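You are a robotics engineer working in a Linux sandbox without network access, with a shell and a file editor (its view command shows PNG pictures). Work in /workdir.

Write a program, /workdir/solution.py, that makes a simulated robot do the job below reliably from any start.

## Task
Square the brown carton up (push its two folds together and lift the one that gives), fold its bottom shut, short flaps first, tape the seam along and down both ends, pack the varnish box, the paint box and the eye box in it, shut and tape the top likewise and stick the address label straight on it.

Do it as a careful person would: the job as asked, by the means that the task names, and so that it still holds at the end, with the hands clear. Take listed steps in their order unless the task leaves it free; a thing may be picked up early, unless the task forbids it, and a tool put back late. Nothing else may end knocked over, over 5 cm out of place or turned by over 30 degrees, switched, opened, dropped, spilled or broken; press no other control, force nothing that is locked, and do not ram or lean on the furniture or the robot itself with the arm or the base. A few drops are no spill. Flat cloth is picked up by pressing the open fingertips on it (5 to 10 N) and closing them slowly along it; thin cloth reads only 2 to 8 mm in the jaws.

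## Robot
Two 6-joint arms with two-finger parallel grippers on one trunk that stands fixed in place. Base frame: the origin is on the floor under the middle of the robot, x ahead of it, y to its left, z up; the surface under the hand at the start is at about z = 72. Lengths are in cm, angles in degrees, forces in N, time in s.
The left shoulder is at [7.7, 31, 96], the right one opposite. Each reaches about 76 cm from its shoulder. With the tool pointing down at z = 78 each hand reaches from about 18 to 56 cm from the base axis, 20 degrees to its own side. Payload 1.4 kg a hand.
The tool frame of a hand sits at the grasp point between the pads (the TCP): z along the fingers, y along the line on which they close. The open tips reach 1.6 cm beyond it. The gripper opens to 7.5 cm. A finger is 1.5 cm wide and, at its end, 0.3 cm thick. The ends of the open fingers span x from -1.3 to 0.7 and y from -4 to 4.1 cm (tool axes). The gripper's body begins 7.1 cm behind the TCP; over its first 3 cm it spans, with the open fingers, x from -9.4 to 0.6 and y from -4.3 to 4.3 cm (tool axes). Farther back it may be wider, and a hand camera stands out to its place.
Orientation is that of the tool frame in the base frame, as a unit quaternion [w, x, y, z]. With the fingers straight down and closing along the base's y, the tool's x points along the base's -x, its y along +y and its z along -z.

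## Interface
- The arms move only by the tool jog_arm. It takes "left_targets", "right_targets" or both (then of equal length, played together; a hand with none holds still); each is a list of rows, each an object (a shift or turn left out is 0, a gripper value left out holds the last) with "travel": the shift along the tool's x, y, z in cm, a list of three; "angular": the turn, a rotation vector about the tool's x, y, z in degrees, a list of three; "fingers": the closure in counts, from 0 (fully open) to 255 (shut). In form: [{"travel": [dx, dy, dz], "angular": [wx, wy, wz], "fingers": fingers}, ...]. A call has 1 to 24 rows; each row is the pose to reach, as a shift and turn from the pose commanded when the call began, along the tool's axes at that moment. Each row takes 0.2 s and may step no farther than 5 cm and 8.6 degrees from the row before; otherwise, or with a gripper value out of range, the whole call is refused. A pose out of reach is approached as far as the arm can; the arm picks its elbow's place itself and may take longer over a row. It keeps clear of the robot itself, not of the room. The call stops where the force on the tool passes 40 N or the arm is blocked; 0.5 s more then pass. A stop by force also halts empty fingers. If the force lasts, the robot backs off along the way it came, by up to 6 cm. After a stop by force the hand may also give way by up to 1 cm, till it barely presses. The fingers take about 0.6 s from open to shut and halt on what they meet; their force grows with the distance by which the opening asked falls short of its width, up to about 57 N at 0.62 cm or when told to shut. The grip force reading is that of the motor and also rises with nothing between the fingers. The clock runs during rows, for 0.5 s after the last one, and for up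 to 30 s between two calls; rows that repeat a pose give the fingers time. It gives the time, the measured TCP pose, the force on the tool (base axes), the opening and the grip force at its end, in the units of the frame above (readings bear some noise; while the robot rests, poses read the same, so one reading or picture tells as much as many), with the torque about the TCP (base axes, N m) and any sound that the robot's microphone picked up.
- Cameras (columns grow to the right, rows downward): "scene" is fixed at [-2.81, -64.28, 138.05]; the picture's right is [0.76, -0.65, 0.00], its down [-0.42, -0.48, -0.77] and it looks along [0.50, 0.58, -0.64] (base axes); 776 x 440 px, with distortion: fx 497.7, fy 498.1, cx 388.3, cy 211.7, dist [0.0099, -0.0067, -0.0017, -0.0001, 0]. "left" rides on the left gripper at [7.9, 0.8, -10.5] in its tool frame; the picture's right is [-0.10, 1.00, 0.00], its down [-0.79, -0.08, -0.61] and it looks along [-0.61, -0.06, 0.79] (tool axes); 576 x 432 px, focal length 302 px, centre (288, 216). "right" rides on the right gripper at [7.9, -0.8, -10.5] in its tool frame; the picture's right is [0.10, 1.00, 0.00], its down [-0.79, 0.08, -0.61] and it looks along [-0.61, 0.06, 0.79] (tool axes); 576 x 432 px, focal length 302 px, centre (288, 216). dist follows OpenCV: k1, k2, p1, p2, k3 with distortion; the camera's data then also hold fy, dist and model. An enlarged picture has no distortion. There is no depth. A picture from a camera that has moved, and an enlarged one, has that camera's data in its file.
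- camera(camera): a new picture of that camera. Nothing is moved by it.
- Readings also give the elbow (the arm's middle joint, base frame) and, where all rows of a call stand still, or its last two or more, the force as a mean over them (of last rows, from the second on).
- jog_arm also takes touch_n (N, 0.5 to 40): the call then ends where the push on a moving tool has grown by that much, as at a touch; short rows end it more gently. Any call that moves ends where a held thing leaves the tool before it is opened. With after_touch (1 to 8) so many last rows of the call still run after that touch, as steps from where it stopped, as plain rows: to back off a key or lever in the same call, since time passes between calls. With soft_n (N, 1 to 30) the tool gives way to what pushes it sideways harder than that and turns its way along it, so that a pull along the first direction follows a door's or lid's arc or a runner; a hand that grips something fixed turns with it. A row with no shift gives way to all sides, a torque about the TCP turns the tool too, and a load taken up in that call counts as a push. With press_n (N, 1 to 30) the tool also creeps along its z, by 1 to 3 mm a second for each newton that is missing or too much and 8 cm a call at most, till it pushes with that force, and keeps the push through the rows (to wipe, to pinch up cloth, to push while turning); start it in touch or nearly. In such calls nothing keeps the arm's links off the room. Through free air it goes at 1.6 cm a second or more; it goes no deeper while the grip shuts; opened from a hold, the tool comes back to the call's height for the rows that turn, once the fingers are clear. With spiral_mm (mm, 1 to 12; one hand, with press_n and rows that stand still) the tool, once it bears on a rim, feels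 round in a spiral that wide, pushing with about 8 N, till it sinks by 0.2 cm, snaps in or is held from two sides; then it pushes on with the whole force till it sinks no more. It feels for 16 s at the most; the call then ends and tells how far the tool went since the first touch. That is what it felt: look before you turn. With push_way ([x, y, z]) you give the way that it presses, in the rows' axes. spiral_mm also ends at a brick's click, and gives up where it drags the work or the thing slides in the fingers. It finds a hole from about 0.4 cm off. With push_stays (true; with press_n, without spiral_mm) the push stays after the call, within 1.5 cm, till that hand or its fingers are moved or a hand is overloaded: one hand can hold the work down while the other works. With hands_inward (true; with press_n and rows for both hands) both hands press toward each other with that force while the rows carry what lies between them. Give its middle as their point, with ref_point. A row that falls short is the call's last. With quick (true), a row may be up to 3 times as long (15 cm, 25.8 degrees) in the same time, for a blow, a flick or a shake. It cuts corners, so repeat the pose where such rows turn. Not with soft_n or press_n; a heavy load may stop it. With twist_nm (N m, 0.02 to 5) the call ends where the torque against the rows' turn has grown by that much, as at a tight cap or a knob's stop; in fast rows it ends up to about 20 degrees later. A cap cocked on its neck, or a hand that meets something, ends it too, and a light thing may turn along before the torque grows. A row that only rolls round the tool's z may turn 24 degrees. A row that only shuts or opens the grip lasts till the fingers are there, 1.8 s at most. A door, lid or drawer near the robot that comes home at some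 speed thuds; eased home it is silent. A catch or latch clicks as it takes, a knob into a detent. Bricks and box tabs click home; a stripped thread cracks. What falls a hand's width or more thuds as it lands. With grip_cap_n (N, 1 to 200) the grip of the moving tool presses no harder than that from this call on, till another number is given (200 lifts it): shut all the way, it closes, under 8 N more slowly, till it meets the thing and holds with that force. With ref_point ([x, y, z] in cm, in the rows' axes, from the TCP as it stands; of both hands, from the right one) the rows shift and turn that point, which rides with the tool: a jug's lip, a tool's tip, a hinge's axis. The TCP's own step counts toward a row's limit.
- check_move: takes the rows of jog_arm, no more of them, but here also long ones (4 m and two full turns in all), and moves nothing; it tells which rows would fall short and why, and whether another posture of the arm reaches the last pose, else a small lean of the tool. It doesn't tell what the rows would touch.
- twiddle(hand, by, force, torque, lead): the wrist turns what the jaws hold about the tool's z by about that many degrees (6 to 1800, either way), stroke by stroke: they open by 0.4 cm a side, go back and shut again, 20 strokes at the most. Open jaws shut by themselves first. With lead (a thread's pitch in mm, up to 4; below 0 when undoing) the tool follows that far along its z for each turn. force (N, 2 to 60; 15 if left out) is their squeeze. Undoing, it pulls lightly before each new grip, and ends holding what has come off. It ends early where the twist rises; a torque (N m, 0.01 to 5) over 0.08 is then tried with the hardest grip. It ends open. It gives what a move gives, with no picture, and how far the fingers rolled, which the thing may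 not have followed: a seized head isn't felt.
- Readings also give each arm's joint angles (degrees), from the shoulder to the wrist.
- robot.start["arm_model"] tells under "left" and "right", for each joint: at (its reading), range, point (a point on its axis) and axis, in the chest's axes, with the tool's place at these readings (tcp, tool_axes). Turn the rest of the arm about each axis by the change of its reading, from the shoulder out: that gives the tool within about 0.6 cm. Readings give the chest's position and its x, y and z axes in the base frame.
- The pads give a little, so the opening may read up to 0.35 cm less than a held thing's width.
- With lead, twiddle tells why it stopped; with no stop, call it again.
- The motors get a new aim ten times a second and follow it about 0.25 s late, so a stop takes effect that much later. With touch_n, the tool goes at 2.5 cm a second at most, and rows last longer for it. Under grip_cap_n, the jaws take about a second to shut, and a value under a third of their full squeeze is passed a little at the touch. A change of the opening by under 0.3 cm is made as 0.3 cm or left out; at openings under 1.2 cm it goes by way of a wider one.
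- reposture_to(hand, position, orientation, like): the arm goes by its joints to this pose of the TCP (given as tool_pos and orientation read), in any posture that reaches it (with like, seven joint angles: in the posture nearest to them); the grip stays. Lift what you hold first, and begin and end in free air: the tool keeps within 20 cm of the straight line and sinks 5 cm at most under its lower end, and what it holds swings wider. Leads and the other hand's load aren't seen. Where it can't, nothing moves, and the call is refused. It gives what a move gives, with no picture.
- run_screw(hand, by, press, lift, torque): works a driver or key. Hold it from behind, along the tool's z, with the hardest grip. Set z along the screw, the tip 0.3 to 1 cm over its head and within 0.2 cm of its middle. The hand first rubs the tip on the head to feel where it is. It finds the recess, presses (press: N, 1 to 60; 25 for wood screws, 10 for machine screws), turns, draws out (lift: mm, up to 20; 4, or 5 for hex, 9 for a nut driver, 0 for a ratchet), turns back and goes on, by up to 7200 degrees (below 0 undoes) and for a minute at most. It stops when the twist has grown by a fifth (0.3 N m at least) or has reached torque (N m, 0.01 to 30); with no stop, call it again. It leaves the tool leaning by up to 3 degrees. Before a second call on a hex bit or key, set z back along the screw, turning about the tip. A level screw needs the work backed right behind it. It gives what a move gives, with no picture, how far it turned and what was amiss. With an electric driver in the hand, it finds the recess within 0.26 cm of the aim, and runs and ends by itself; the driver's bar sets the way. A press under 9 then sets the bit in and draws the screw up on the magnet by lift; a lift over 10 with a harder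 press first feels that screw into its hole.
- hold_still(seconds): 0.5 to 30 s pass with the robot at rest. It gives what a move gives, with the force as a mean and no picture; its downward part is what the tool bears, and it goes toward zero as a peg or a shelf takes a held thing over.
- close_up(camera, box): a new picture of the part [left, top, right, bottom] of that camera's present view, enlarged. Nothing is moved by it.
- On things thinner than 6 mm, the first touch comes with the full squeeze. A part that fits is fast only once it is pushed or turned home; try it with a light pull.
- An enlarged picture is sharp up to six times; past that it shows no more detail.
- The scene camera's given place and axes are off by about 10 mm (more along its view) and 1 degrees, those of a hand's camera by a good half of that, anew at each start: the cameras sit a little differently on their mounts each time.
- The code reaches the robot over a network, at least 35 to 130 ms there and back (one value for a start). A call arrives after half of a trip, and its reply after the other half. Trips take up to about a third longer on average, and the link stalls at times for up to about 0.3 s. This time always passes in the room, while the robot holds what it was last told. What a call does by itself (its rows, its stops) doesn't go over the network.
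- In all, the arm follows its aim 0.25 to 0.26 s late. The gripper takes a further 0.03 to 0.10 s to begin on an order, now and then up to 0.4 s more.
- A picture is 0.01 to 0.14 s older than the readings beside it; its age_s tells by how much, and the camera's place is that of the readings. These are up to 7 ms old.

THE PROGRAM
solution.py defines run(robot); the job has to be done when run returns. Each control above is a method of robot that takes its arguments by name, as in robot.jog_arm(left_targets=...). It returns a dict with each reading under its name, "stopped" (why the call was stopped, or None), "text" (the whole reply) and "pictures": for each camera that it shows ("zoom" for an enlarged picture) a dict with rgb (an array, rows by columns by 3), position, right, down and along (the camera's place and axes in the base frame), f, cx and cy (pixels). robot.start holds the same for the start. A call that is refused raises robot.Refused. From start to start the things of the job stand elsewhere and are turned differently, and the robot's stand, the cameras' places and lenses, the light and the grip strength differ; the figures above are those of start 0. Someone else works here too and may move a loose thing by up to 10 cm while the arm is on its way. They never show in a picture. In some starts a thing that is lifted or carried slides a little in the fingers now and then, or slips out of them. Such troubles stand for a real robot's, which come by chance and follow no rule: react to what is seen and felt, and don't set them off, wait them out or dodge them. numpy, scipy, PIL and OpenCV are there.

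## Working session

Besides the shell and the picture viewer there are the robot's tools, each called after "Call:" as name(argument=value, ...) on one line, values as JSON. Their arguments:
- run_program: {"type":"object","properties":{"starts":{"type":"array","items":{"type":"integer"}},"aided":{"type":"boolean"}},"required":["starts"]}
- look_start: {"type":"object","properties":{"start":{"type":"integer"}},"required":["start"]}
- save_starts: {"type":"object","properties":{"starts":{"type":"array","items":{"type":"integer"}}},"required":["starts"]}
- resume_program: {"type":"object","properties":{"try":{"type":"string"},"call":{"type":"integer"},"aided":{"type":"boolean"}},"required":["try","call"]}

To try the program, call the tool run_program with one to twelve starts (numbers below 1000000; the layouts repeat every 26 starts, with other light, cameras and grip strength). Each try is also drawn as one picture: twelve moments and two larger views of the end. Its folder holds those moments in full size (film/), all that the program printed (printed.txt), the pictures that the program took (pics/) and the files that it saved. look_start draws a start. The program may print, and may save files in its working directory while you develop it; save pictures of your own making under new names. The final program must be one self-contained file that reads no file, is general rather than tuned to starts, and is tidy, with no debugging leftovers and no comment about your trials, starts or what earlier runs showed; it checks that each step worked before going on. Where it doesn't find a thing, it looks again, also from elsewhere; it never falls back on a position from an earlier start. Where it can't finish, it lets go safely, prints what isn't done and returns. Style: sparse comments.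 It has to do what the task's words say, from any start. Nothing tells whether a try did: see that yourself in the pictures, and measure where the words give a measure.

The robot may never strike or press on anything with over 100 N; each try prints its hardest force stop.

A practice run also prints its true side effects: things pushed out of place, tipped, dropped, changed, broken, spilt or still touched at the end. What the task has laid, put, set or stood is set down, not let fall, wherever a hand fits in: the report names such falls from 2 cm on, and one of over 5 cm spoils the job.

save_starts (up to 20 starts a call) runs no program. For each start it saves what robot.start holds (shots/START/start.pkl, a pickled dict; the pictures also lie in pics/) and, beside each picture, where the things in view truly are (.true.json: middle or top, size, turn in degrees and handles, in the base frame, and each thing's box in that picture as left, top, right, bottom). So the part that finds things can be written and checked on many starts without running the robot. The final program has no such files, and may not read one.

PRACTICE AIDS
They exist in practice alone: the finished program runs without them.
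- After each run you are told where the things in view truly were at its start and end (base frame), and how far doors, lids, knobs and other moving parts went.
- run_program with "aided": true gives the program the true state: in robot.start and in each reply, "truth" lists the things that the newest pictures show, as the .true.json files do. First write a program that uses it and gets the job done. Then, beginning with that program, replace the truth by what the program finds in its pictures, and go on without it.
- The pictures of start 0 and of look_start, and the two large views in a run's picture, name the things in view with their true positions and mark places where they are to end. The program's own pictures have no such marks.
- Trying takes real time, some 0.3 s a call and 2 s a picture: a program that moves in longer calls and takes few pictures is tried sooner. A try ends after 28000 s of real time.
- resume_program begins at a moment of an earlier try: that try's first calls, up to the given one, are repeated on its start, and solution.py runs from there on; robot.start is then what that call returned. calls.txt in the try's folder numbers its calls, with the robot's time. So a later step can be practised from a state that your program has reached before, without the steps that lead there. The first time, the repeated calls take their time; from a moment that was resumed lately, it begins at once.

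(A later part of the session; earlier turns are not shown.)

```bash
cd /workdir && cat src/e_fit.py
```

```text
# ----------------------------------------------------------- model fitting

# Log red over green, log blue over green and log brightness, against the table's grey; then their spreads.
COLOURS = dict(card=(0.21, -0.33, -0.2, 0.06, 0.09, 0.5), purple=(0.22, 0.45, -0.1, 0.12, 0.2, 0.5), salmon=(0.38, -0.17, 0.05, 0.1, 0.07, 0.4),
               teal=(-0.55, 0.03, -0.1, 0.22, 0.05, 0.5), red=(0.95, -0.15, -0.6, 0.2, 0.15, 0.5), orange=(0.45, -0.75, -0.4, 0.12, 0.2, 0.5),
               white=(0.02, -0.06, 0.5, 0.06, 0.08, 0.14), dark=(-0.04, 0.03, -1.1, 0.12, 0.12, 0.35), grey=(0, 0, -0.1, 0.06, 0.08, 0.25),
               wall=(0.07, -0.24, 0.35, 0.04, 0.08, 0.3), floor=(0.08, -0.38, -0.4, 0.04, 0.1, 0.4), green=(-0.19, -0.18, -0.1, 0.06, 0.07, 0.4),
               blue=(-0.28, 0.17, -0.1, 0.08, 0.06, 0.4), shade=(0.3, -0.55, -1.5, 0.06, 0.1, 0.45))


def tones(rgb):
    L = np.log(rgb.astype(np.float32) + 6)
    return np.stack([L[..., 0] - L[..., 1], L[..., 2] - L[..., 1], L.mean(-1)], -1)


def table_grey(views):
    points = vec(*grid(np.arange(30, 64, 1.5), np.arange(-66, 36, 1.5), [TABLE]))
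    seen = np.concatenate([values[ok] for values, ok in (v.sample(tones(v.rgb), points) for v in views)])
    grey = np.median(seen, 0) * Z
    for reach in (0.2, 0.12, 0.08):
        near = seen[norm((seen - grey) * (1, 1, 0.2)) < reach]
        grey = np.median(near, 0) if len(near) > 20 else grey
    return grey.astype(np.float32)


def likeness(tone, colours, unsure=''):
    """From 1 where a pixel has one of the colours to -1 where it has another, but 0 for the unsure ones."""
    cost = {n: (((tone - np.float32(c[:3])) / np.float32(c[3:])) ** 2).sum(-1) for n, c in COLOURS.items()}
    own = np.min([cost.pop(n) for n in colours.split()], 0)
    rival = np.minimum(np.min(list(cost.values()), 0), 14)
    odds = np.clip((rival - own) / 4, -1, 1)
    for n in unsure.split():
        odds = np.where(cost[n] <= rival, np.maximum(odds, 0), odds)
    return odds


class Patch:
    """The part of a view round some points, at about `grain` cm a pixel, ready to score outlines against."""

    def __init__(self, view, points, colours, grain):
        px, depth = view.project(points)
        self.view, self.zoom = view, max(1, round(grain * view.f / max(np.median(depth), 10)))
        size = np.array(view.free.shape[::-1])
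        self.low = np.clip(px.min(0) - 6, 0, size - 4 * self.zoom).astype(int)
        self.size = np.maximum((np.minimum(px.max(0) + 6, size) - self.low) // self.zoom, 4).astype(int)
        (u0, v0), (u1, v1) = self.low, self.low + self.size * self.zoom
        shrink = lambda image: cv2.resize(image[v0:v1, u0:u1].astype(np.float32), self.size, interpolation=cv2.INTER_AREA)
        tone, free = tones(cv2.GaussianBlur(shrink(view.rgb), (0, 0), 0.6)), shrink(view.free & (view.screen > np.median(depth))) > 0.99
        self.cm = self.zoom * np.median(depth) / view.f
        self.odds = [(likeness(tone - view.grey, *c) * free).astype(np.float32) for c in colours]
        self.free, self.edges = free.astype(np.float32), []
        for axis in (0, 1):
            step = norm(np.diff(tone, axis=axis))
            step = step / (0.02 + cv2.GaussianBlur(step, (0, 0), 2.5))
            self.edges.append((step - cv2.GaussianBlur(step, (0, 0), 5) - 0.1) * (free[1:] & free[:-1] if axis == 0 else free[:, 1:] & free[:, :-1]))

    def drawn(self, faces, ranks):
        """Maps of face numbers for N sets of faces. Faces seen from behind come first, then those seen from outside."""
        px = ((self.view.project(faces)[0] - self.low + 0.5) / self.zoom - 0.5) * 16
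        facing = np.sign((np.cross(faces[:, :, 1] - faces[:, :, 0], faces[:, :, 2] - faces[:, :, 1]) * (self.view.pose[:3, 3] - faces[:, :, 0])).sum(-1))
        for polygons, order in zip(np.clip(px, -1e6, 1e6).round().astype(np.int32), np.argsort(facing * ranks, 1).tolist()):
            ids = np.zeros(self.size[::-1], np.uint8)
            for k in order:
                cv2.fillConvexPoly(ids, cv2.convexHull(polygons[k]), k + 1, cv2.LINE_8, 4)
            yield ids

    def score(self, parts):
        total = lambda image, mask: cv2.sumElems(cv2.copyTo(image, mask))[0]
        return sum(np.array([total(odds, ids) * self.cm ** 2 + 0.5 * self.cm * (total(self.edges[0], ids[1:] ^ ids[:-1]) + total(self.edges[1], ids[:, 1:] ^ ids[:, :-1]))
                             for ids in self.drawn(*part)]) for odds, part in zip(self.odds, parts))

    def areas(self, parts):
        """How many square cm of a model are in view, and the sum of their likeness."""
        masks = [next(self.drawn(*part)) > 0 for part in parts]
        return sum(vec(self.free[m].sum(), odds[m].sum()) for m, odds in zip(masks, self.odds)) * self.cm ** 2


def fit(views, model, colours, guess, spread, grains=(0.6, 0.15), tries=300, scan=()):
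    """The parameters with which a model best matches the views, the area of it in view and its mean likeness there."""
    rng = np.random.default_rng(0)
    guess, spread = np.array(guess, float), np.array(spread, float)
    best, cloud = guess, guess + spread * rng.uniform(-2, 2, (tries, len(guess)))
    for grain in grains:
        points = np.concatenate([faces.reshape(-1, 3) for faces, _ in model(cloud[:100])])
        points = np.concatenate([points + d for d in corners((-1, -1, -1), (1, 1, 1))])
        patches = [Patch(v, points, colours, grain) for v in views]

        def scores(P):
            parts = model(P)
            return sum(p.score(parts) for p in patches) - 0.5 * (((P - guess) / np.maximum(spread, 1e-9)) ** 2).sum(1)

        for turn in range(8):
            cloud = np.concatenate([cloud, [best]])
            elite = cloud[np.argsort(-scores(cloud))[:14]]
            best = elite[0]
            if turn == 3:
                for k in scan:
                    row = np.tile(best, (41, 1))
                    row[1:, k] = guess[k] + spread[k] * np.linspace(-2, 2, 40)
                    moved = row[scores(row).argmax()] - best
                    best, elite = best + moved, elite + moved
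            a, b = elite[rng.integers(0, 14, (2, 70))]
            cloud = elite[rng.integers(0, 3 + 4 * (turn < 2), 70)] + rng.uniform(0.2, 0.9, (70, 1)) * (a - b)
            cloud += rng.normal(size=cloud.shape) * np.minimum(spread, 6 * grain * 0.7 ** turn * steps(model, best)) * rng.uniform(0, 0.5, (70, 1))
        cloud = best + rng.normal(size=cloud.shape) * np.minimum(spread, 0.7 * grain * steps(model, best))
    area, like = sum(p.areas(model(best[None])) for p in patches)
    return best, area, like / max(area, 1)


def steps(model, x):
    """For each parameter, the change that moves the model's outline by 1 cm."""
    moves = [norm(faces[:-1] - faces[-1]).max((1, 2)) for faces, _ in model(x + np.eye(len(x) + 1, len(x)) * 0.01)]
    return 0.01 / np.maximum(np.max(moves, 0), 1e-6)


def showing(views, point, count):
    """The views that show the surroundings of a point best."""
    around = point + corners((-3, -3, 0), (3, 3, 2))
    worth = [v.sample(v.free, around)[1].mean() ** 2 * v.f * (v.pose[2, 3] - point[2]) / norm(v.pose[:3, 3] - point) ** 2 for v in views]
    return [views[i] for i in np.argsort(worth)[::-1][:count] if worth[i] > 0]


def locate(views, colour, height, radius, ruled_out=()):
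    """The places on the table where the views agree most on a colour, the likeliest first."""
    points = vec(*np.meshgrid(np.arange(10.0, 82), np.arange(-80.0, 55), indexing='ij'), TABLE + height)
    votes, seen = np.zeros((2,) + points.shape[:2])
    for v in views:
        tone, ok = v.sample(tones(v.rgb) - v.grey, points)
        votes, seen = votes + ok * (likeness(tone, *colour) + 0.5), seen + ok
    votes = cv2.GaussianBlur(votes / (seen + 0.5) * (distance(points[:, :, None], 0, ruled_out) > 0), (0, 0), radius)
    peaks = (votes == cv2.dilate(votes, np.ones((4 * radius + 1,) * 2, np.uint8))) & (votes >= votes.max() - 0.6 * abs(votes.max()))
    return points[peaks][np.argsort(-votes[peaks])[:3]]


# ------------------------------------------------------------------ shapes

def placed(T, faces):
    return faces @ np.swapaxes(T[:, None, :3, :3], -1, -2) + T[:, None, None, :3, 3]


def cuboid(low, high):
    return corners(low, high)[np.array([(0, 1, 3, 2), (4, 6, 7, 5), (0, 4, 5, 1), (2, 3, 7, 6), (0, 2, 6, 4), (1, 5, 7, 3)])]


def tape_roll():
    """The tape on its way to the roller, the roll, and the roll's face."""
    around, across = np.arange(0, 360, 7.5), np.tile((0.6, 5.3), 24)
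    ring = 3.4 + 5.45 * cos(around), 0.8 + 5.45 * sin(around)
    return np.array([vec(np.repeat((2.6, 14.1), 24), np.repeat((-4.6, -6.25), 24), across), vec(*ring, across), vec(*ring, 5.3)])


def bound(low, high):
    return pose((vec(*low) + high) / 2), vec(*high) - low


class Thing:
    """A rigid thing, in a frame on the table under it: coloured parts to know it by, and bounds to keep off."""

    def __init__(self, name, low, high, parts=(), sign=None, yaws=None, bounds=None, **handling):
        self.name, self.low, self.high, self.sign, self.yaws = name, vec(*low), vec(*high), sign, yaws
        vars(self).update(handling)
        self.bounds = bounds or [bound(low, high)]
        self.faces, self.colours = [p[0] for p in parts], [p[1:] for p in parts]
        self.area = sum(max(cv2.contourArea(cv2.convexHull(face[:, :2].astype(np.float32))) for face in faces) for faces in self.faces)
        self.at = self.taken_from = self.home = self.inside = None

    def model(self, frames):
        return lambda P: [(placed(frames(P), faces), 1 + np.arange(len(faces)) / 99) for faces in self.faces]

    def blocks(self):
        return [block(self.at @ T, size) for T, size in self.bounds]

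    @property
    def outline(self):
        return apply(self.at, corners(self.low, self.high))

    def gaps(self, frames, blocks):
        """How far it would stand from the blocks in each of these frames."""
        outline = vec(*grid(*(np.linspace(a, b, math.ceil((b - a) / 2.5) + 1) for a, b in zip(self.low[:2], self.high[:2])), [self.high[2] / 2]))
        return distance(apply(frames[:, None], outline), 0, blocks)

    def match(self, views, frames, guess, spread, least, **options):
        P, area, like = fit(views, self.model(frames), self.colours, guess, spread, **options)
        self.quality = area, like
        found = area > 0.4 * self.area and like > least
        if found:
            self.at = frames(P[None])[0]
        return found

    def find(self, views, others=(), lift=0.0, spot=None):
        """Look for it all over the table. True if it was found."""
        part, (x, y, height), radius = self.sign
        frames = lambda P: flat(P[:, 0], P[:, 1], P[:, 2], TABLE + P[:, 3]) @ pose(vec(-x, -y, 0))
        least = 0.2
        for spot in locate(views, self.colours[part], height, radius, others) if spot is None else [spot]:
            shown = showing(views, spot, 7)
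            if shown and self.match(shown, frames, (*spot[:2], self.yaws[0], 0), (radius / 2, radius / 2, self.yaws[1] / 2, lift), least):
                least = self.quality[1]
        return least > 0.2

    def find_any_way_up(self, views, others, lift):
        """Like find, but a box that has fallen may also lie on its edge."""
        if self.name not in BOXES or self.taken_from is None:
            return self.find(views, others, lift)
        found = [b for b in (make_box(self.name), make_box(self.name, True)) if b.find(views, others)]
        if found:
            vars(self).update(vars(max(found, key=lambda b: np.prod(b.quality))), taken_from=self.taken_from)
        return bool(found)

    def track(self, views):
        """Look for it near where it was."""
        last = self.at
        return self.match(views, lambda P: last @ flat(*P.T, 0), (0, 0, 0), (1.5, 1.5, 8), 0.25)


BOXES = {'varnish box': ('purple', 10.5, 4.3, 4.3), 'paint box': ('salmon', 9, 5, 3.2), 'eye box': ('teal', 6.2, 4, 2.8)}


def make_box(name, on_edge=False):
    colour, length, width, height = BOXES[name]
    if on_edge:
        width, height = height, width
    low, high = vec(-length / 2, -width / 2, 0), vec(length / 2, width / 2, height)
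    rods = [(vec(1.5 - length / 2, 0, height / 2), vec(length / 2 - 1.5, 0, height / 2), width / 2 + 0.3)]
    return Thing(name, low, high, [(cuboid(low, high), colour, 'white wall')], (0, (0, 0, height * 0.7), 2), (0, 90),
                 width=width, opening=width + 2.4, grip_height=max(2.6, height - 1.1), squeeze=10, weight=0.5, rods=rods)


GUN_RODS = [(vec(3.4, 0.8, 2.9), vec(1.6, 0.4, 2.9), 2.9), (vec(-14.5, -1.7, 2.9), vec(-2.5, -1.7, 2.9), 1.9), (vec(8, -2.5, 2.9), vec(13, -4.5, 2.9), 2.6),
            *((vec(3.4 + 3 * cos(a), 0.8 + 3 * sin(a), 2.9), vec(3.4 + 3 * cos(a + 120), 0.8 + 3 * sin(a + 120), 2.9), 2.9) for a in (0, 120, 240))]


def things():
    slope = pose(vec(-9.65, 0, 0), rot(Y, 26.8))
    found = [Thing('flat carton', (-12.55, -18.1, 0), (12.55, 18.1, 1.2), [(cuboid((-12.55, -18.1, 0), (12.55, 18.1, 1.05)), 'card')], (0, (0, 0, 1), 8), (0, 50)),
             Thing('leaflet', (-9.65, -21, 0), (9.65, 21, 26.5), [(apply(slope, cuboid((0, -21, 0), (0, 21, 29.7))[:1]), 'white', 'card wall orange shade')],
                   (0, (-3, 0, 13), 8), (0, 30), [(slope @ pose(vec(3, 0, 13)), (9, 43, 34))]),
             Thing('label feeder', (-8.3, -6, 0), (5.9, 6, 7.5), [(cuboid((-8.3, -3.8, 7.5), (3.1, 3.8, 7.5))[5:], 'white', 'grey dark'),
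                                                                 (cuboid((-5, -6, 0), (5.9, 6, 7.3)), 'dark', 'white')], (1, (0, 0, 3), 4), (0, 50)),
             Thing('tape gun', (-15.35, -6.25, 0), (15.35, 6.25, 5.8), [(cuboid((-15.35, -2.8, 1), (-2.5, -0.65, 4.7)), 'red'), (tape_roll(), 'orange', 'red shade')],
                   (1, (3.4, 0.8, 3), 4), (0, 180), [bound((-15.35, -3, 0), (-2, -0.5, 4.8)), bound((-2, -4.7, 0), (8.9, 6.25, 5.8)), bound((8, -6.25, 0), (15.35, -1, 5.8))],
                   width=2.16, opening=5.5, squeeze=200, weight=5.4, rods=GUN_RODS),
             *map(make_box, BOXES)]
    return {t.name: t for t in found}


def table_edges(views):
    """The x of the table's front edge and the y of its left one, by their wooden trim."""
    xs, ys = np.arange(10, 62, 0.5), np.arange(-60, 56, 0.5)
    points = vec(*np.meshgrid(xs, ys, indexing='ij'), TABLE)
    wood, seen = np.zeros((2, len(xs), len(ys)))
    for v in views:
        tone, ok = v.sample(tones(v.rgb) - v.grey, points)
        wood, seen = wood + ok * np.clip((tone[..., 0] - tone[..., 1]) / 0.6, 0, 1), seen + ok
    wood = wood / np.maximum(seen, 1)
    front = (wood[:-3] - wood[3:])[:66, ys < 25].mean(1).argmax()
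    left = (wood[:, 3:] - wood[:, :-3])[front + 6:front + 40, ys[3:] > 20].mean(0).argmax()
    return xs[front] - 0.5, 21 + left / 2


def levelling(places):
    """The motion that brings the plane through the things' feet to the table's height."""
    middle = places.mean(0)
    A = np.concatenate([vec(1, *(places - middle)[:, :2].T), np.diag([0, 12, 12])])
    rise, by_x, by_y = np.linalg.lstsq(A, np.r_[places[:, 2] - TABLE, 0, 0, 0], rcond=None)[0]
    return pose(middle) @ motion(vec(0, 0, -rise, *np.degrees([-by_y, by_x, 0]))) @ pose(-middle)


# Each wall's upper crease: its place from the middle of the tube, the way inward, and half its length.
HINGES = dict(near=(-7.7, 0, 5.1, 0, 10.5), far=(7.7, 0, 5.1, 180, 10.5), left=(0, 10.7, 4.7, -90, 7.5), right=(0, -10.7, 4.7, 90, 7.5))
FLAP = 7.5
MOST_FOLDED = dict(near=90, far=90, left=100, right=100)


@dataclass(frozen=True)
class Carton:
    """The opened carton. It stands on its lower flaps, or lies with its upper flaps toward the robot. Flap angles count from open."""
    x: float
    y: float
    yaw: float
    skew: float = 0.0
    near: float = 0.0
    far: float = 0.0
    left: float = 0.0
    right: float = 0.0
    lower: float = 0.0
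    lying: bool = False

    @property
    def at(self):
        return flat(self.x, self.y, self.yaw)

    @property
    def middle(self):
        if self.lying:
            return self.at @ pose(vec(0, 0, 0.35 + 7.5 * cos(self.skew)), rot(Y, -90))
        return self.at @ pose(vec(0, 0, 5.3 if self.lower else 12.6))

    @property
    def closed(self):
        return replace(self, **dict.fromkeys(HINGES, 90))

    @property
    def rim(self):
        return self.middle @ pose(5.1 * Z)

    @property
    def outline(self):
        return np.concatenate([apply(T, corners(-half, half)) for name in HINGES for T, half, _ in self.panels(name)])

    def hinge(self, name):
        """A frame on a flap's crease, with x inward and z along the open flap."""
        x, y, z, inward, _ = HINGES[name]
        return self.middle @ flat(x * cos(self.skew), y + x * sin(self.skew), inward + self.skew * (x == 0), z)

    def panels(self, name):
        """A wall and its two flaps, each as the frame of its middle, its half sizes and its rank in the drawing order."""
        H, (_, _, z, _, half) = self.hinge(name), HINGES[name]
        rank = 1 + (name not in HANDS)
        return [(H @ pose(-z * Z), vec(0, half + 0.3, z), 3),
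                (H @ spin(Y, getattr(self, name)) @ pose(FLAP / 2 * Z), vec(0, half - 0.4, FLAP / 2), rank),
                (H @ pose(-2 * z * Z) @ spin(Y, -self.lower) @ pose(-FLAP / 2 * Z), vec(0, half - 0.4, FLAP / 2), rank)]

    def blocks(self, flaps=HINGES):
        return [block(T, 2 * half + 0.4 * X) for name in HINGES for k, (T, half, _) in enumerate(self.panels(name)) if k != 1 or name in flaps]

    def flap_blocks(self, but):
        return [block(T, 2 * half + 0.4 * X) for T, half, _ in (self.panels(name)[1] for name in HINGES if name != but)]

    def fitted(self, views, spreads):
        """The carton with these of its numbers fitted to the views, its mean likeness there and its area in view."""
        quad = np.array([(0, -1, -1), (0, -1, 1), (0, 1, 1), (0, 1, -1)])
        varied = lambda values: replace(self, **{n: np.minimum(v, MOST_FOLDED.get(n, np.inf)) for n, v in zip(spreads, values)})

        def model(P):
            panels = [p for name in HINGES for p in varied(P.T).panels(name)]
            return [(np.stack([apply(T[:, None], quad * half - 0.15 * X) for T, half, _ in panels], 1), np.array([rank + k / 99 for k, (_, _, rank) in enumerate(panels)]))]

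        P, area, like = fit(views, model, [('card shade', 'orange white purple teal')], [getattr(self, n) for n in spreads], list(spreads.values()), (0.7, 0.35, 0.18),
                            scan=[k for k, n in enumerate(spreads) if n in HINGES])
        carton = varied(P)
        return carton.closed if min(carton.near, carton.far) > 72 else carton, like, area
```

```bash
cd /workdir && cat src/f_world.py src/g_move.py
```

```text
# --------------------------------------------------------------- the world

# Joint angles from which a hand's camera looks over the table with the arm well above it.
SURVEY = [(55, -50, 150, 44, 114, 81), (20, -45, 125, 45, 76, 99), (-1, 30, 70, 70, 36, 89), (-12, 42, 45, 79, 45, 94), (17, 33, 47, 73, 111, -83),
          (20, 9, 80, 76, 91, -87), (36, 1, 142, -13, 129, -65), (-18, -6, 136, 12, 31, -58), (-33, -11, 140, 30, 38, -55), (10, -15, 110, 60, 90, 10),
          (-25, -10, 105, 65, 90, -10)]
REST = vec(-35, -25, 110, 70, 90, 0)
UNSEEN = [block(pose(vec(60, 0, 76)), (100, 200, 14)), block(pose(vec(80, 0, 86)), (60, 200, 28)), block(pose(vec(80, 0, 80)), (72, 200, 20))]
GAZE = pose(vec(7.9, 0, -10.5), rot(Y, -17))


class World(Rig):
    """The robot with what it knows of the table."""

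    def __init__(self, robot):
        super().__init__(robot)
        self.things, self.carton = things(), None
        self.gun, self.feeder, self.flat = (self.things[n] for n in ('tape gun', 'label feeder', 'flat carton'))
        self.boxes = [self.things[n] for n in BOXES]
        self.edge, self.side = 20, 45

    def shot(self, camera):
        return View(camera, self.call('camera', camera=camera)['pictures'][camera], self.arms)

    def picture(self, camera, screened=True):
        view = self.shot(camera).place(self.mounts, [t.outline for t in (self.carton, self.feeder) if screened and t and t.at is not None])
        view.grey = self.greys[camera]
        return view

    def clutter(self, *but):
        """Everything on the table except the opened carton, and what lies on the next table."""
        return [b for t in self.things.values() if t.at is not None and t not in but for b in t.blocks()] + [block(flat(50, self.side + 44, 0), (100, 60, 10))]

    def obstacles(self, *but):
        return self.clutter(*but) + (self.carton.blocks() if self.carton else [])

    def ruled_out(self, thing):
        return self.obstacles(thing) + [block(pose(vec(self.edge - 50, 0, TABLE)), (98, 300, 60))]

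    def park(self, hand):
        self.travel(hand, forward(hand, REST), self.obstacles())

    def bring(self, goals, gaps):
        """The hands to their poses, in an order in which neither is in the other's way."""
        room = {h: clearance(h, inverse(h, T)[0], gaps[h], self.other(h)) for h, T in goals.items()}
        order = sorted(goals, key=room.get, reverse=True)
        if room[order[0]] < 2:
            self.park(OTHER[order[0]])
        for h in order:
            self.travel(h, goals[h], self.obstacles(), gaps[h])

    def survey(self):
        """Calibrate the arms by the cameras and find the things of the job."""
        views = []
        self.travel('left', forward('left', REST), UNSEEN)
        for h in ('right', 'left'):
            for q in SURVEY:
                self.travel(h, forward(h, vec(*q)), UNSEEN)
                views.append(self.shot(h))
            self.travel(h, forward(h, REST), UNSEEN)
        views.append(self.shot('scene'))
        own = {c: [v for v in views if v.camera == c] for c in (*HANDS, 'scene')}
        self.mounts = dict({h: (own[h][0].mount, pose()) for h in HANDS}, scene=(None, pose()))
        points = calibrate([v.place(self.mounts) for v in views], self.mounts)
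        self.greys = {c: table_grey([v.place(self.mounts) for v in own[c]]) for c in own}
        for v in views:
            v.grey = self.greys[v.camera]
        self.edge, self.side = table_edges(views)
        high = points[(np.abs(points - vec(72, -15, 90.5)) < (28, 45, 9.5)).all(1)]
        for name, thing in self.things.items():
            spot = np.median(high, 0) if name == 'leaflet' and len(high) > 5 else None
            if not thing.find(views, self.ruled_out(thing), 0.6, spot):
                self.search(thing, 0.6)
        level = levelling(np.array([t.at[:3, 3] for n, t in self.things.items() if n != 'leaflet']))
        ERRORS.update({h: (level @ base, zero) for h, (base, zero) in ERRORS.items()})
        self.mounts['scene'] = None, inv(views[-1].reported) @ level @ views[-1].pose
        for thing in self.things.values():
            T = level @ thing.at
            thing.at = flat(*T[:2, 3], heading(T[:3, 0]))

    def gaze(self, hand, target, avoid, height=60, away=38, side=None):
        """A pose from which the hand's camera sees the target past the fingers."""
        way, rise, roll, far = grid(np.arange(0, 360, 20), np.arange(15, 90, 10), np.arange(0, 360, 30), (away, away + 5))
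        out = rot(Z, way) @ rot(Y, -rise) @ X
        poses = pose(target + far[:, None] * out, axes(-out, -Z + 0 * out) @ rot(Z, roll)) @ inv(GAZE)
        q = inverse(hand, poses)[0]
        off = wrap(way - heading(SHOULDER[hand] - target)) / 30 if side is None else wrap(way - side) / 12
        cost = ((rise - height) / 12) ** 2 + (off * cos(rise)) ** 2 + (q[:, 5] / 50) ** 2
        return poses[self.choose(hand, poses[:, None], cost + joint_steps(self.arms[hand].q, q) / 20, 7.5, avoid, margin=5)]

    def search(self, thing, lift=0.0):
        """Look for a thing from more and more places."""
        views, thing.at = [self.picture('scene')], None
        for x, y in ((42, 14), (42, -48), (42, -16), (50, 28), (52, -2), (30, 22), (30, -5), (52, -58)):
            hand = HANDS[y < -10]
            self.park(OTHER[hand])
            self.travel(hand, self.gaze(hand, vec(x, y, TABLE), self.obstacles() + UNSEEN[:1], 70), self.obstacles())
            views.append(self.picture(hand))
            if thing.find_any_way_up(views, self.ruled_out(thing), lift):
                return
        raise Halt(f'the {thing.name} is not to be found')

    def views_of(self, target):
        """Pictures of a place by all three cameras."""
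        sight = lambda eye, radius: [rod_block(eye + unit(target - eye) * 6, target, radius)]
        avoid = self.obstacles() + sight(vec(-3, -64, 138), 4)
        right = self.gaze('right', target, avoid, 78)
        left = self.gaze('left', target, avoid + swept('right', [right], 7.5) + sight(apply(right, GAZE[:3, 3]), 5), 50)
        self.bring(dict(left=left, right=right), dict(left=0, right=0))
        return [self.picture(c) for c in (*HANDS, 'scene')]

    def look(self, *flaps, rivals=()):
        """Measure the carton, with those of its flaps that may have moved. It may also stand as one of the rivals."""
        if flaps and self.carton == self.carton.closed:
            rivals = [replace(self.carton, near=45, far=45)]
        for reach in (1, 2, 3.5):
            if reach != 2:
                views = self.views_of(self.carton.middle[:3, 3] + 4 * Z)
            spreads = dict(x=1.5 * reach, y=1.5 * reach, yaw=5 * reach, **dict.fromkeys(flaps, 22))
            if not self.carton.lower and self.carton.near < 80:
                spreads.update(skew=6 * reach)
            carton, like, area = max((c.fitted(views, spreads) for c in (self.carton, *rivals)), key=lambda found: found[1] * found[2])
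            if like > 0.5 and area > 150:
                moved, self.carton = apart(carton.at, self.carton.at)[0], carton
                if moved < 2.5 * reach or reach > 3:
                    return carton
        raise Halt('the carton is not where it should be')

    def glance(self, views=None):
        """Make sure, with the cameras where they are, that the carton has not been moved. Gives its frame as they see it."""
        carton, like, area = self.carton.fitted(views or [self.picture(c) for c in (*HANDS, 'scene')], dict(x=2, y=2, yaw=4))
        if area < 150:
            return self.carton.at
        if like < 0.45 or norm(vec(*apart(self.carton.at, carton.at)) / (2, 8)) > 1:
            raise Halt('the carton has been moved')
        return carton.at


# ----------------------------------------------------------- moving things

END = vec(-0.3, 0, 1.6)


def side_grips(tilt, way, place):
    """Grips across a thing's y, the camera toward its +x or -x and raised by the tilt."""
    return pose(place, axes(vec(way * sin(tilt), 0, -cos(tilt)), vec(way, 0, 0)))


def tip_grips(hand, pitch, lean, roll):
    """Orientations in which the edge of the closed fingertips lies flat on an end wall."""
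    return rot(Y, pitch - 90) @ rot(X, -SIDE[hand] * lean) @ DOWN @ rot(Z, roll)


TURN = 82  # the hands' share of a quarter turn; the table does the rest
TURN_KEYS = {h: np.array([tip_at(vec(0, y * SIDE[h], z), tip_grips(h, pitch, 41, 0), END) for z, pitch in ((7.85, 24), (12.6, 106), (11.6, 24), (6.3, 106)) for y in (11, 14.5)]) for h in HANDS}


class Mover(World):
    def go(self, hand, T, gap=None, pace=1.0):
        """Travel, while the other hand is idle."""
        if clearance(hand, inverse(hand, T)[0], 7.5, self.other(hand), load=self.arms[hand].load) < 5:
            self.park(OTHER[hand])
        self.travel(hand, T, self.obstacles(), gap, pace)

    def still_there(self, hand, thing):
        """Check a thing's place from where the hand is. True if it lies about as expected."""
        expected, views = thing.at, [self.picture(hand), self.picture('scene')]
        if not thing.track(views) and not thing.find(views, self.ruled_out(thing)):
            self.search(thing)
            return False
        d, a = apart(expected, thing.at)
        return d < 2 and a < 12

    def awkward(self, hand, thing, frames, grips):
        """For each of these frames of a thing, the cost of taking it there by the easiest grip."""
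        q, cost = strain(hand, shifted((frames[:, None] @ grips)[:, :, None], vec(0, 0, (0, 7))))
        near = cost < OUT_OF_REACH
        if near.any():
            cost[near] += crowding(clearance(hand, q[near], thing.opening, self.obstacles(thing)).min(1), 2.5)
        return cost.min(1)

    def pick(self, hand, thing, grips, cost, onward):
        """Lift a thing by the best of the grips, each of which has poses to reach later on. Gives its number."""
        arm, opening = self.arms[hand], thing.opening
        for _ in range(6):
            poses = (thing.at @ grips)[:, None]
            paths = np.concatenate([shifted(poses, 7 * Z), poses, onward], 1)
            i = self.choose(hand, paths, cost, opening, self.clutter(thing), self.carton.blocks() if self.carton else ())
            arm.empty()
            self.go(hand, paths[i, 0], opening)
            if not self.still_there(hand, thing):
                continue
            T = thing.at @ grips[i]
            self.line({hand: shifted(T, 4 * Z)})
            self.line({hand: T}, step=1.3, rest=1)
            if arm.tip[2] < apply(T, TIP)[2] + 1:
                self.grip(hand, 0, 6, grip_cap_n=thing.squeeze)
                if abs(arm.gap - thing.width) < 0.7:
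                    arm.take(thing, grips[i])
                    thing.at, thing.taken_from, thing.home = None, thing.at, thing.at if thing.home is None else thing.home
                    self.line({hand: shifted(T, 6 * Z)}, step=1.2)
                    return i
                self.grip(hand, opening)
            self.line({hand: shifted(T, 7 * Z)})
        raise Halt(f'the {thing.name} cannot be picked up')

    def release(self, hand, goal, rise=6.0):
        """Lower the held thing the last bit, let go and rise."""
        arm = self.arms[hand]
        thing, T = arm.held, goal @ arm.grip
        self.line({hand: T}, step=1.2)
        self.line({hand: T}, {hand: -(arm.weight + 2) * Z}, rest=2)
        T = shifted(T, max(arm.at[2, 3] - T[2, 3] - 0.3, 0) * Z)
        thing.at = flat(*goal[:2, 3], heading(goal[:3, 0]), goal[2, 3])
        arm.empty()
        self.line({hand: T}, gaps={hand: thing.width + 1.4}, rest=2)
        self.line({hand: shifted(T, rise * Z)}, step=1.5)

    def put(self, hand, goal):
        self.go(hand, shifted(goal @ self.arms[hand].grip, 5 * Z), pace=0.7)
        self.release(hand, goal)

    def shift(self, hand, thing, grips, cost, goals, goal_cost):
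        """Move a thing to the best of the goals."""
        gaps = thing.gaps(goals, self.obstacles(thing))
        goal_cost = goal_cost + np.maximum(4.5 - gaps, 0) ** 2 + OUT_OF_REACH * (gaps < 1)
        i, j = grid(np.arange(len(grips)), np.argsort(goal_cost)[:500])
        onward = (goals[j] @ grips[i])[:, None]
        k = self.pick(hand, thing, grips[i], cost[i] + goal_cost[j], np.concatenate([shifted(onward, 5 * Z), onward], 1))
        self.put(hand, goals[j[k]])

    def slide(self, thing, goal, spots):
        """Slide a thing over the table under the fingertips. Each hand presses on one of its spots, the earlier the better."""
        frames, Rs, paths, avoid = np.array([thing.at, goal]), leanings(np.arange(0, 41, 10)), {}, self.obstacles(thing)
        for h, points in spots.items():
            i, j = grid(np.arange(len(Rs)), np.arange(len(points)))
            down = frames @ tip_at(points[j], Rs[i], END)[:, None]
            options = np.concatenate([shifted(down[:, :1], 5 * Z), down, shifted(down[:, 1:], 5 * Z)], 1)
            paths[h] = options[self.choose(h, options, norm(Rs[i, :, 2] - unit(vec(0.3, -0.3 * SIDE[h], -1))) * 5 + np.abs(Rs[i, 1, 0]) + j, 0, avoid)]
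            self.arms[h].point, avoid = END, avoid + swept(h, paths[h][1:3])
        at = lambda k: {h: path[k] for h, path in paths.items()}
        self.bring(at(0), dict.fromkeys(paths, 0))
        self.line(at(1), dict.fromkeys(paths, -4 * Z), step=1.5, rest=1)
        pull = {h: -4 * Z + 2 * unit(apply(p[2], END) - apply(p[1], END) - 0.1 * Z) for h, p in paths.items()}
        for _ in range(3):
            self.line(at(2), pull, step=1, rest=1)
            pull = {h: pull[h] + 2 * (apply(paths[h][2], END) - self.arms[h].tip) * (1, 1, 0) for h in paths}
        self.line(at(2), dict.fromkeys(paths, -2 * Z))
        self.line(at(3), step=1.5)
        thing.at = goal

    def box_places(self):
        goals = flat(*grid(np.arange(self.edge + 5, 60, 2), np.arange(-4, self.side + 7, 2), np.arange(0, 360, 30)))
        return goals, np.maximum(goals[:, 1, 3] + 4 - self.side, 0) / 4

    def shift_box(self, box, goals, goal_cost):
        """Move a box with the left hand. One that lies too close to something is drawn out first."""
        tilt, way, along = grid(np.arange(-40, 31, 10), (-1, 1), np.linspace(-1, 1, 3) * (box.high[0] - 2))
        grips = side_grips(tilt, way, vec(along, 0, box.grip_height))
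        for _ in range(2):
            q, room = inverse('left', shifted((box.at @ grips)[:, None], vec(0, 0, (0, 3, 7))))
            if (clearance('left', q, box.opening, self.obstacles(box)).min(1) - 9 * (room.min(1) < 3)).max() > 1.2:
                break
            moves = vec(*grid(np.arange(-8, 9), np.arange(-8, 9), [0]))
            ends, halfway = (box.gaps(shifted(box.at, t * moves), self.obstacles(box)) for t in (1, 0.4))
            cost = norm(moves) / 2 - np.minimum(ends, 5) - np.minimum(halfway, 2) + np.maximum(self.edge + 5 - box.at[0, 3] - moves[:, 0], 0)
            self.slide(box, shifted(box.at, moves[cost.argmin()]), dict(left=vec(0, (0, -1, 1), box.high[2])))
        self.shift('left', box, grips, (tilt / 25) ** 2 + (along / 1.5) ** 2, goals, goal_cost)

    def clear(self, zone):
        """Set the boxes that lie in the zone aside. Gives how many were moved."""
        for moved in range(6):
            blocking = [b for b in self.boxes if b.at is not None and b.gaps(b.at[None], zone)[0] < 0]
            if not blocking:
                return moved
            box = max(blocking, key=lambda b: b.gaps(b.at[None], self.obstacles(b))[0])
            goals, cost = self.box_places()
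            d, a = apart(goals, box.at)
            self.shift_box(box, goals, cost + (d / 15) ** 2 + (a / 120) ** 2 + OUT_OF_REACH * (box.gaps(goals, zone) < 1.5))
        raise Halt('the boxes stay in the way')

    def station(self, x, y, yaw, cost, size, keys, load=()):
        """The cheapest of these places where the carton has that much room and the hands reach the key poses."""
        frames, fixed = flat(x, y, yaw), self.clutter(self.flat, *self.boxes)
        gaps = Thing('space', (-size[0], -size[1], 0), (*size, 8)).gaps(frames, fixed)
        i = best_path({h: frames[:, None] @ poses for h, poses in keys.items()}, cost + 2 * np.maximum(2 - gaps, 0) ** 2, 0, fixed, load=load, margin=1.5)[0]
        return dict(x=x[i], y=y[i], yaw=yaw[i])

    def carry(self, goal, bias=0.0):
        """Move the carton between two fingertips. Between lying and standing, its near side is turned up. A bias skews it to the left."""
        start = self.carton
        turn = TURN * (start.lying != goal.lying)
        t = np.linspace(0, 1, 2 + int(max(turn / 2.5, abs(goal.yaw - start.yaw) / 3, norm(vec(goal.x - start.x, goal.y - start.y)) / 1.5)))
        outline = apply(inv(start.middle), start.outline)
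        tilts = spin(Y, turn * t - 90 * start.lying)
        heights = 1.15 + turn / 60 - apply(tilts[:, None], outline)[..., 2].min(1)
        frames = flat(*np.linspace((start.x, start.y, start.yaw), (goal.x, goal.y, goal.yaw), len(t)).T, TABLE + heights) @ tilts
        frames = np.concatenate([[start.middle], frames, [pose(goal.middle[:3, 3] - 0.2 * Z, frames[-1, :3, :3])]])
        balance = (start.lower - start.near) / 90 if turn else 1.8
        points = {h: apply(inv(start.middle) @ start.hinge(h), vec(-0.4, -bias, balance - 4.7)) for h in HANDS}
        grips = {}
        for h in HANDS:
            pitch, lean, roll = grid(np.arange(0, 120, 2), np.arange(29, 56, 6), (0, 180))
            local = tip_at(points[h], start.middle[:3, :3].T @ start.at[:3, :3] @ tip_grips(h, pitch, lean, roll), END)[:, None]
            keys = frames[np.linspace(0, len(frames) - 1, 6).astype(int)]
            paths = np.concatenate([keys @ local, keys[[0, -1]] @ shifted(local, 3.5 * SIDE[h] * Y)], 1)
            self.arms[h].point = END
            grips[h] = local[self.choose(h, paths, ((lean - 41) / 6) ** 2, 0, self.clutter(), margin=1.5), 0]
        at = lambda M, out=0.0: {h: M @ shifted(grips[h], out * SIDE[h] * Y) for h in HANDS}
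        squeeze = lambda M, lift: {h: 7 * M[:3, :3] @ unit(points[OTHER[h]] - points[h]) + lift * Z for h in HANDS}
        self.bring(at(frames[0], 3.5), dict(left=0, right=0))
        self.glance()
        self.line(at(frames[0]), step=1)
        self.line(at(frames[0]), squeeze(frames[0], 0), rest=1)
        if self.follow({h: [(at(M)[h], squeeze(M, 0.6)[h]) for M in frames[1:-1]] for h in HANDS}):
            self.line(at(frames[-1]), squeeze(frames[-1], -0.8), step=0.8, rest=2)
        self.line(at(frames[-1]), rest=1)
        self.line(at(frames[-1], 3.5), step=1.2)
        self.carton = goal
```

```bash
cd /workdir && cat src/h_fold.py
```

```text
# ---------------------------------------------------- squaring and folding

# Each hand meets its fold with the corner of one fingertip, at the height that makes the right fold give.
FOLD_GAPS = dict(left=0.2, right=1.25)
FOLD_POINTS = {h: vec(0, -SIDE[h] * (FOLD_GAPS[h] / 2 + 0.3), 1.6) for h in HANDS}
FOLD_LEANS = {h: rot(X, lean) @ rot(Y, -3) @ DOWN for h, lean in dict(left=-26, right=29).items()}
FLANK = np.array([(0.6, 0.7, -3.4), (0.6, -0.7, -3.4), (-4.6, 0.7, -3.4), (-4.6, -0.7, -3.4)]) - END
HEEL, POINT = vec(-9.4, 0, -6.9), vec(-1.25, 0, 1.6)
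PALM = (HEEL + POINT) / 2


def at_fold(hand, y, z):
    return tip_at(vec(-1, y, z), FOLD_LEANS[hand], FOLD_POINTS[hand])


def flanks(H, Rs):
    """The most and the least that the closed fingers' sides lean inward from a hinge frame's z."""
    local = FLANK @ np.swapaxes(H[:3, :3].T @ Rs, 1, 2)
    slopes = angle(local[..., 0], local[..., 2])
    return slopes.max(1), slopes.min(1)


def on_flap(H, R, flank, a, lift=0.0):
    """The pose in which the fingers bear on a flap that is folded by a."""
    f = np.maximum(flank, a)
    back = np.interp(a, (0, 90, 110), (2.0, 2.3, 2.7))
    return tip_at(apply(H, FLAP * vec(sin(a), 0, cos(a)) - back * vec(sin(f), 0, cos(f)) + (0.4 + lift) * vec(-cos(f), 0, sin(f))), R, END)


OPENING_KEYS = dict(left=np.array([at_fold('left', *p) for p in ((20, 0.4), (17, 0.4), (20, 7))] + [*shifted(TURN_KEYS['left'][:2], 6 * Y)]),
                    right=np.array([at_fold('right', *p) for p in ((-20.5, 7), (-20.5, 1), (-3, 15.5), (8, 11))] + [*shifted(TURN_KEYS['right'][:2], 6 * Y)]))


class Folder(Mover):
    def folding_place(self):
        out, y, yaw = grid(np.arange(8.0), np.arange(-24.0, -1), np.arange(-12.0, 19, 3))
        return self.station(max(39.5, self.edge + 8.5) + out, y, yaw, (out / 2) ** 2 + ((y + 14) / 4) ** 2 + ((yaw - 3) / 8) ** 2, (15, 16), TURN_KEYS)

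    def opening_place(self):
        """The nearest place where the flat carton can be opened by both hands."""
        now, fixed = self.flat.at, self.clutter(self.flat, *self.boxes)
        dx, dy, turn = grid(np.arange(-12, 7, 1.5), np.arange(-14, 21, 2), np.arange(-32, 33, 4))
        frames = shifted(now @ spin(Z, turn), vec(dx, dy, 0))
        effort = norm(vec(dx, dy, turn / 3))
        cost = effort / 5 + 4 * (effort > 0) + 4 * np.maximum(1.5 - self.flat.gaps(frames, fixed), 0) ** 2 + np.maximum(self.edge + 8 - frames[:, 0, 3], 0) ** 2
        return frames[best_path({h: frames[:, None] @ OPENING_KEYS[h] for h in HANDS}, cost, 1, fixed, margin=1.5)[0]]

    def look_at_flat(self):
        views = self.views_of(self.flat.at[:3, 3])
        if not self.flat.track(views) and not self.flat.find(views, self.ruled_out(self.flat)):
            self.search(self.flat)

    def open_flat(self, force):
        """Push the two folds together, lift the right one and take it over until the creases have yielded. True if it gave."""
        K, arms = self.flat.at, self.arms
        across = K[:3, 1]
        at = lambda left, right: dict(left=K @ at_fold('left', *left), right=K @ at_fold('right', *right))
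        here = lambda: [apply(inv(K), arms[h].tip)[1:] for h in HANDS]
        squeeze = lambda f, down: dict(left=-f * across - (3 + f / 4) * Z, right=f * across - down * Z)
        for h in HANDS:
            arms[h].point = FOLD_POINTS[h]
        self.bring(at((20, 7), (-20.5, 7)), FOLD_GAPS)
        if not self.flat.track([self.picture(c) for c in (*HANDS, 'scene')]) or apart(self.flat.at, K)[0] > 1.3:
            raise Halt('the flat carton has been moved')
        self.flat.at = K
        self.line(at((20, 2), (-20.5, 3)))
        self.line(at((20, -0.5), (-20.5, 0.1)), step=1, rest=1)
        left, right = here()
        self.line(at((16.5, left[1] - 0.6), (-16.5, right[1] - 0.5)), step=1, rest=1)
        left, right = here()
        self.line(at(left, right), squeeze(12, 2), rest=1)
        self.line(at(left, right + (0, 3)), squeeze(14, 0), step=0.7, rest=1)
        for f in range(16, force + 1, 2):
            self.line(at(left, right + (0, 3)), squeeze(f, 0), rest=1)
        left, crease = here()[0], vec(here()[1][0] + 15 * cos(17), right[1] - 0.5)
        radius = lambda a: 15 * vec(-cos(a), sin(a))
        for a, f in ((24, 14), (35, 10), (50, 8), (65, 6), (80, 5)):
            self.line(at(left, crease + radius(a)), squeeze(f, f * a / 70), step=1.5)
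            if norm(here()[1] - crease - radius(a)) > 2.2:
                self.line({h: arm.at for h, arm in arms.items()})
                self.line({h: shifted(arm.aim, 4 * SIDE[h] * across + 3 * Z) for h, arm in arms.items()})
                return False
        crease = here()[1] - radius(87)
        push = lambda a: dict(right=K[:3, 1:3] @ (0.2 * radius(a + 90) - 0.7 * radius(a)) if a < 115 else -9 * Z)
        self.line({'right': at(left, crease + radius(87))['right']}, push(87))
        self.line({'left': at(left + (2.5, 6), crease)['left']})
        x, y, _ = apply(K, vec(0, left[0] - 12.3, 0))
        self.carton, self.flat.at = Carton(x, y, heading(K[:3, 0]), lying=True), None
        self.park('left')
        for a in (100, 112, 124, 137):
            self.line({'right': at(left, crease + radius(a))['right']}, push(a), step=1.2)
        for a, out in ((115, 1.02), (98, 1.3)):
            self.line({'right': at(left, crease + out * radius(a))['right']}, step=1.5)
        self.carton = replace(self.carton, skew=-9)
        return True

    def square_up(self):
        self.fold_place = self.folding_place()
        for force in () if self.carton else (20, 24, 28):
            for _ in range(5):
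                self.look_at_flat()
                goal = self.opening_place()
                zone = [block(blend(self.flat.at, goal, t) @ pose(vec(0, 3 * t, 0)), (26, 37 + 7 * t, 20)) for t in (0.3, 0.65, 1)]
                zone += [block(flat(**self.fold_place), (30, 32, 20)), *swept('left', [*goal @ OPENING_KEYS['left'], *flat(**self.fold_place) @ TURN_KEYS['left']])]
                if self.clear(zone):
                    continue
                if max(apart(goal, self.flat.at)) < 0.5:
                    break
                self.slide(self.flat, goal, {h: vec((0, -4), 11 * SIDE[h], 1) for h in HANDS[::-1]})
            if self.open_flat(force):
                break
        if not self.carton:
            raise Halt('the folds do not give')
        self.look()

    def stand_square(self):
        """Turn the carton bottom up, and leave it square enough for its flaps to fold."""
        place = self.fold_place
        for _ in range(6):
            c = self.carton
            if not c.lying and abs(c.skew) < 3.5 and apart(c.at, flat(**place))[0] < 4:
                return
            self.carry(Carton(**place), 0.7 if c.lying else 1.5 * (c.skew < 3))
            self.look(rivals=[c] * c.lying)
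        if self.carton.lying or abs(self.carton.skew) > 6:
            raise Halt('the carton does not stand square')

    def plan_fold(self, hand, name, end, avoid=(), slope=52, at_first=()):
        """The hand's track for folding a flap, and the lean of its flank. Some blocks are in the way only at first."""
        Rs = leanings(np.arange(0, 65, 8))
        i, aside = grid(np.arange(len(Rs)), (3, 5, 7) if at_first else (0,))
        H = self.carton.hinge(name) @ pose(aside[:, None] * Y)
        flank, back = (slopes[i] for slopes in flanks(H[0], Rs))
        paths = np.stack([on_flap(H, Rs[i], flank, a, lift) for a, lift in ((0, 3), (0, 0), (end / 1.8, 0), (end / 1.3, 0), (end, 0), (end / 2, 3.5))], 1)
        cost = ((flank - slope) / 10) ** 2 + (np.maximum(-55 - back, 0) / 5) ** 2 + (aside / 5) ** 2
        if at_first:
            near = np.flatnonzero((cost < 8) & (inverse(hand, paths)[1].min(1) > 0))
            cost += OUT_OF_REACH
            cost[near] += 2 * np.maximum(1 - clearance(hand, inverse(hand, paths[near, 1:3])[0], 0, at_first).min(1), 0) ** 2 - OUT_OF_REACH
        k = self.choose(hand, paths, cost, 0, [*self.clutter(), *avoid, *self.carton.flap_blocks(name)], self.carton.blocks(()), 1.5)
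        return lambda a, lift=0.0: on_flap(H[k], Rs[i[k]], flank[k], a, lift), flank[k]

    def plan_backing(self, hand, name, avoid):
        """Poses before and at the top of a wall, where a fingertip keeps the carton from sliding."""
        H, Rs = self.carton.hinge(name), leanings(np.arange(0, 73, 8))
        paths = np.stack([tip_at(apply(H, vec(-d, 0, -1.0 if getattr(self.carton, name) < 20 else -1.8)), Rs, END) for d in (3.5, 0.4)], 1)
        cost = (np.maximum(flanks(H, Rs)[0] + 12, 0) / 5) ** 2
        return paths[self.choose(hand, paths, cost, 0, self.clutter() + avoid, self.carton.blocks(), 1.5)]

    def push_flap(self, hand, name, track, flank, end, slack=1.0):
        """Take a flap round with as much force as it needs. Gives the angle reached."""
        arm, holder, Q = self.arms[hand], self.arms[OTHER[hand]], self.carton.hinge(name)[:3, :3]
        angles = np.arange(0, 125)
        tips = apply(np.array([track(a) for a in angles]), END)
        now, force, most, bearing = norm(tips - arm.tip).argmin(), 4.5, 9, holder.force * Z
        for _ in range(20):
            goal = min(now + 15, end)
            lean = np.clip(goal - 5, flank, 92)
            push = force * Q @ vec(cos(lean), 0, -sin(lean))
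            back = bearing - Q[:, 0] * max(push @ Q[:, 0] - slack, 0)
            self.line({hand: track(goal), holder.hand: holder.aim}, {hand: push, holder.hand: back}, step=1, rest=1)
            now = norm(tips - arm.tip).argmin()
            if now > end - 6 or (force >= most and goal - now >= 6):
                break
            force = np.clip(force + 0.12 * (goal - now - 3), 3.5, most)
        return now

    def let_up(self, tracks, reached):
        for a, lift in ((0.9, 0.5), (0.7, 1), (0.45, 3.5)):
            self.line({h: track(a * reached, lift) for h, track in tracks.items()}, step=1.2)

    def fold(self, hand, name, end):
        """Fold a flap while the other hand backs the opposite wall."""
        holder = OTHER[hand]
        track, flank = self.plan_fold(hand, name, end)
        backing = self.plan_backing(holder, OTHER[name], swept(hand, [track(a) for a in (0, 45, end)]))
        start = max(getattr(self.carton, name) - 10, 0)
        self.left.point = self.right.point = END
        self.bring({hand: track(start, 3), holder: backing[0]}, dict(left=0, right=0))
        self.line({hand: track(start), holder: backing[1]}, step=1)
        reached = self.push_flap(hand, name, track, flank, end)
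        self.let_up({hand: track, holder: lambda *_: backing[1]}, reached)
        self.line({holder: backing[0]})
        self.carton = replace(self.carton, **{name: 0.53 * reached})

    def palm(self):
        """The right hand's poses away from, above and on both short flaps, which its fingertip and its heel hold down."""
        lean, way = grid(np.arange(-10, 11, 5), (-10, -5, 0))
        along = unit(POINT - HEEL)
        Rs = rot(Z, way) @ rot(Y, lean) @ rot(Z, 180) @ np.stack([-Y, -along, np.cross(Y, along)])
        paths = np.stack([self.carton.rim @ tip_at(vec(x, y, z), Rs, PALM) for x, y, z in ((1.8, -5, 11), (2.2, 0, 4.5), (3.6, 0, 0))], 1)
        return paths[self.choose('right', paths, (lean / 4) ** 2 + (way / 4) ** 2, 0, self.clutter())]

    def trap_short_flaps(self):
        """Hold the short flaps down, bring the near flap over their edges, and fold it on once the right hand has left."""
        away, above, down = self.palm()
        self.carton = replace(start := self.carton, left=95, right=95)
        track, flank = self.plan_fold('left', 'near', 90, swept('right', [away]), 60, swept('right', [above, down]))
        self.carton, self.left.point, self.right.point = start, END, PALM
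        self.bring(dict(left=track(0, 3), right=away), dict(left=0, right=0))
        self.line({'right': above}, step=1.5)
        self.line({'right': down}, {'right': -10 * Z}, step=0.7, rest=2)
        self.line({'left': track(0)}, step=1)
        reached = self.push_flap('left', 'near', track, flank, 56, 1.5)
        self.line({'left': track(reached), 'right': down}, {'left': -3 * Z, 'right': -7 * Z})
        self.line({'right': above}, step=1.2)
        self.line({'right': away})
        if reached > 34:
            reached = self.push_flap('left', 'near', track, 80, 90, 99)
        self.let_up({'left': track}, reached)
        self.carton = replace(start, left=85, right=85, near=0.53 * reached)

    def shut(self, place):
        """Fold the short flaps, then the long ones over them, so far that they stay."""
        for _ in range(12):
            c = self.look(*HINGES)
            if norm(vec(*apart(c.at, flat(**place))) / (4, 10)) > 1:
                self.carry(replace(c, **place))
            elif min(c.left, c.right) < 47:
                name = 'right' if c.right < 47 else 'left'
                self.fold(name, name, 110)
            elif c.near < 32 or min(c.left, c.right) < 78:
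                self.trap_short_flaps()
            elif c.far < 32:
                self.fold('right', 'far', 90)
            else:
                return
        raise Halt('the flaps do not stay folded')
```

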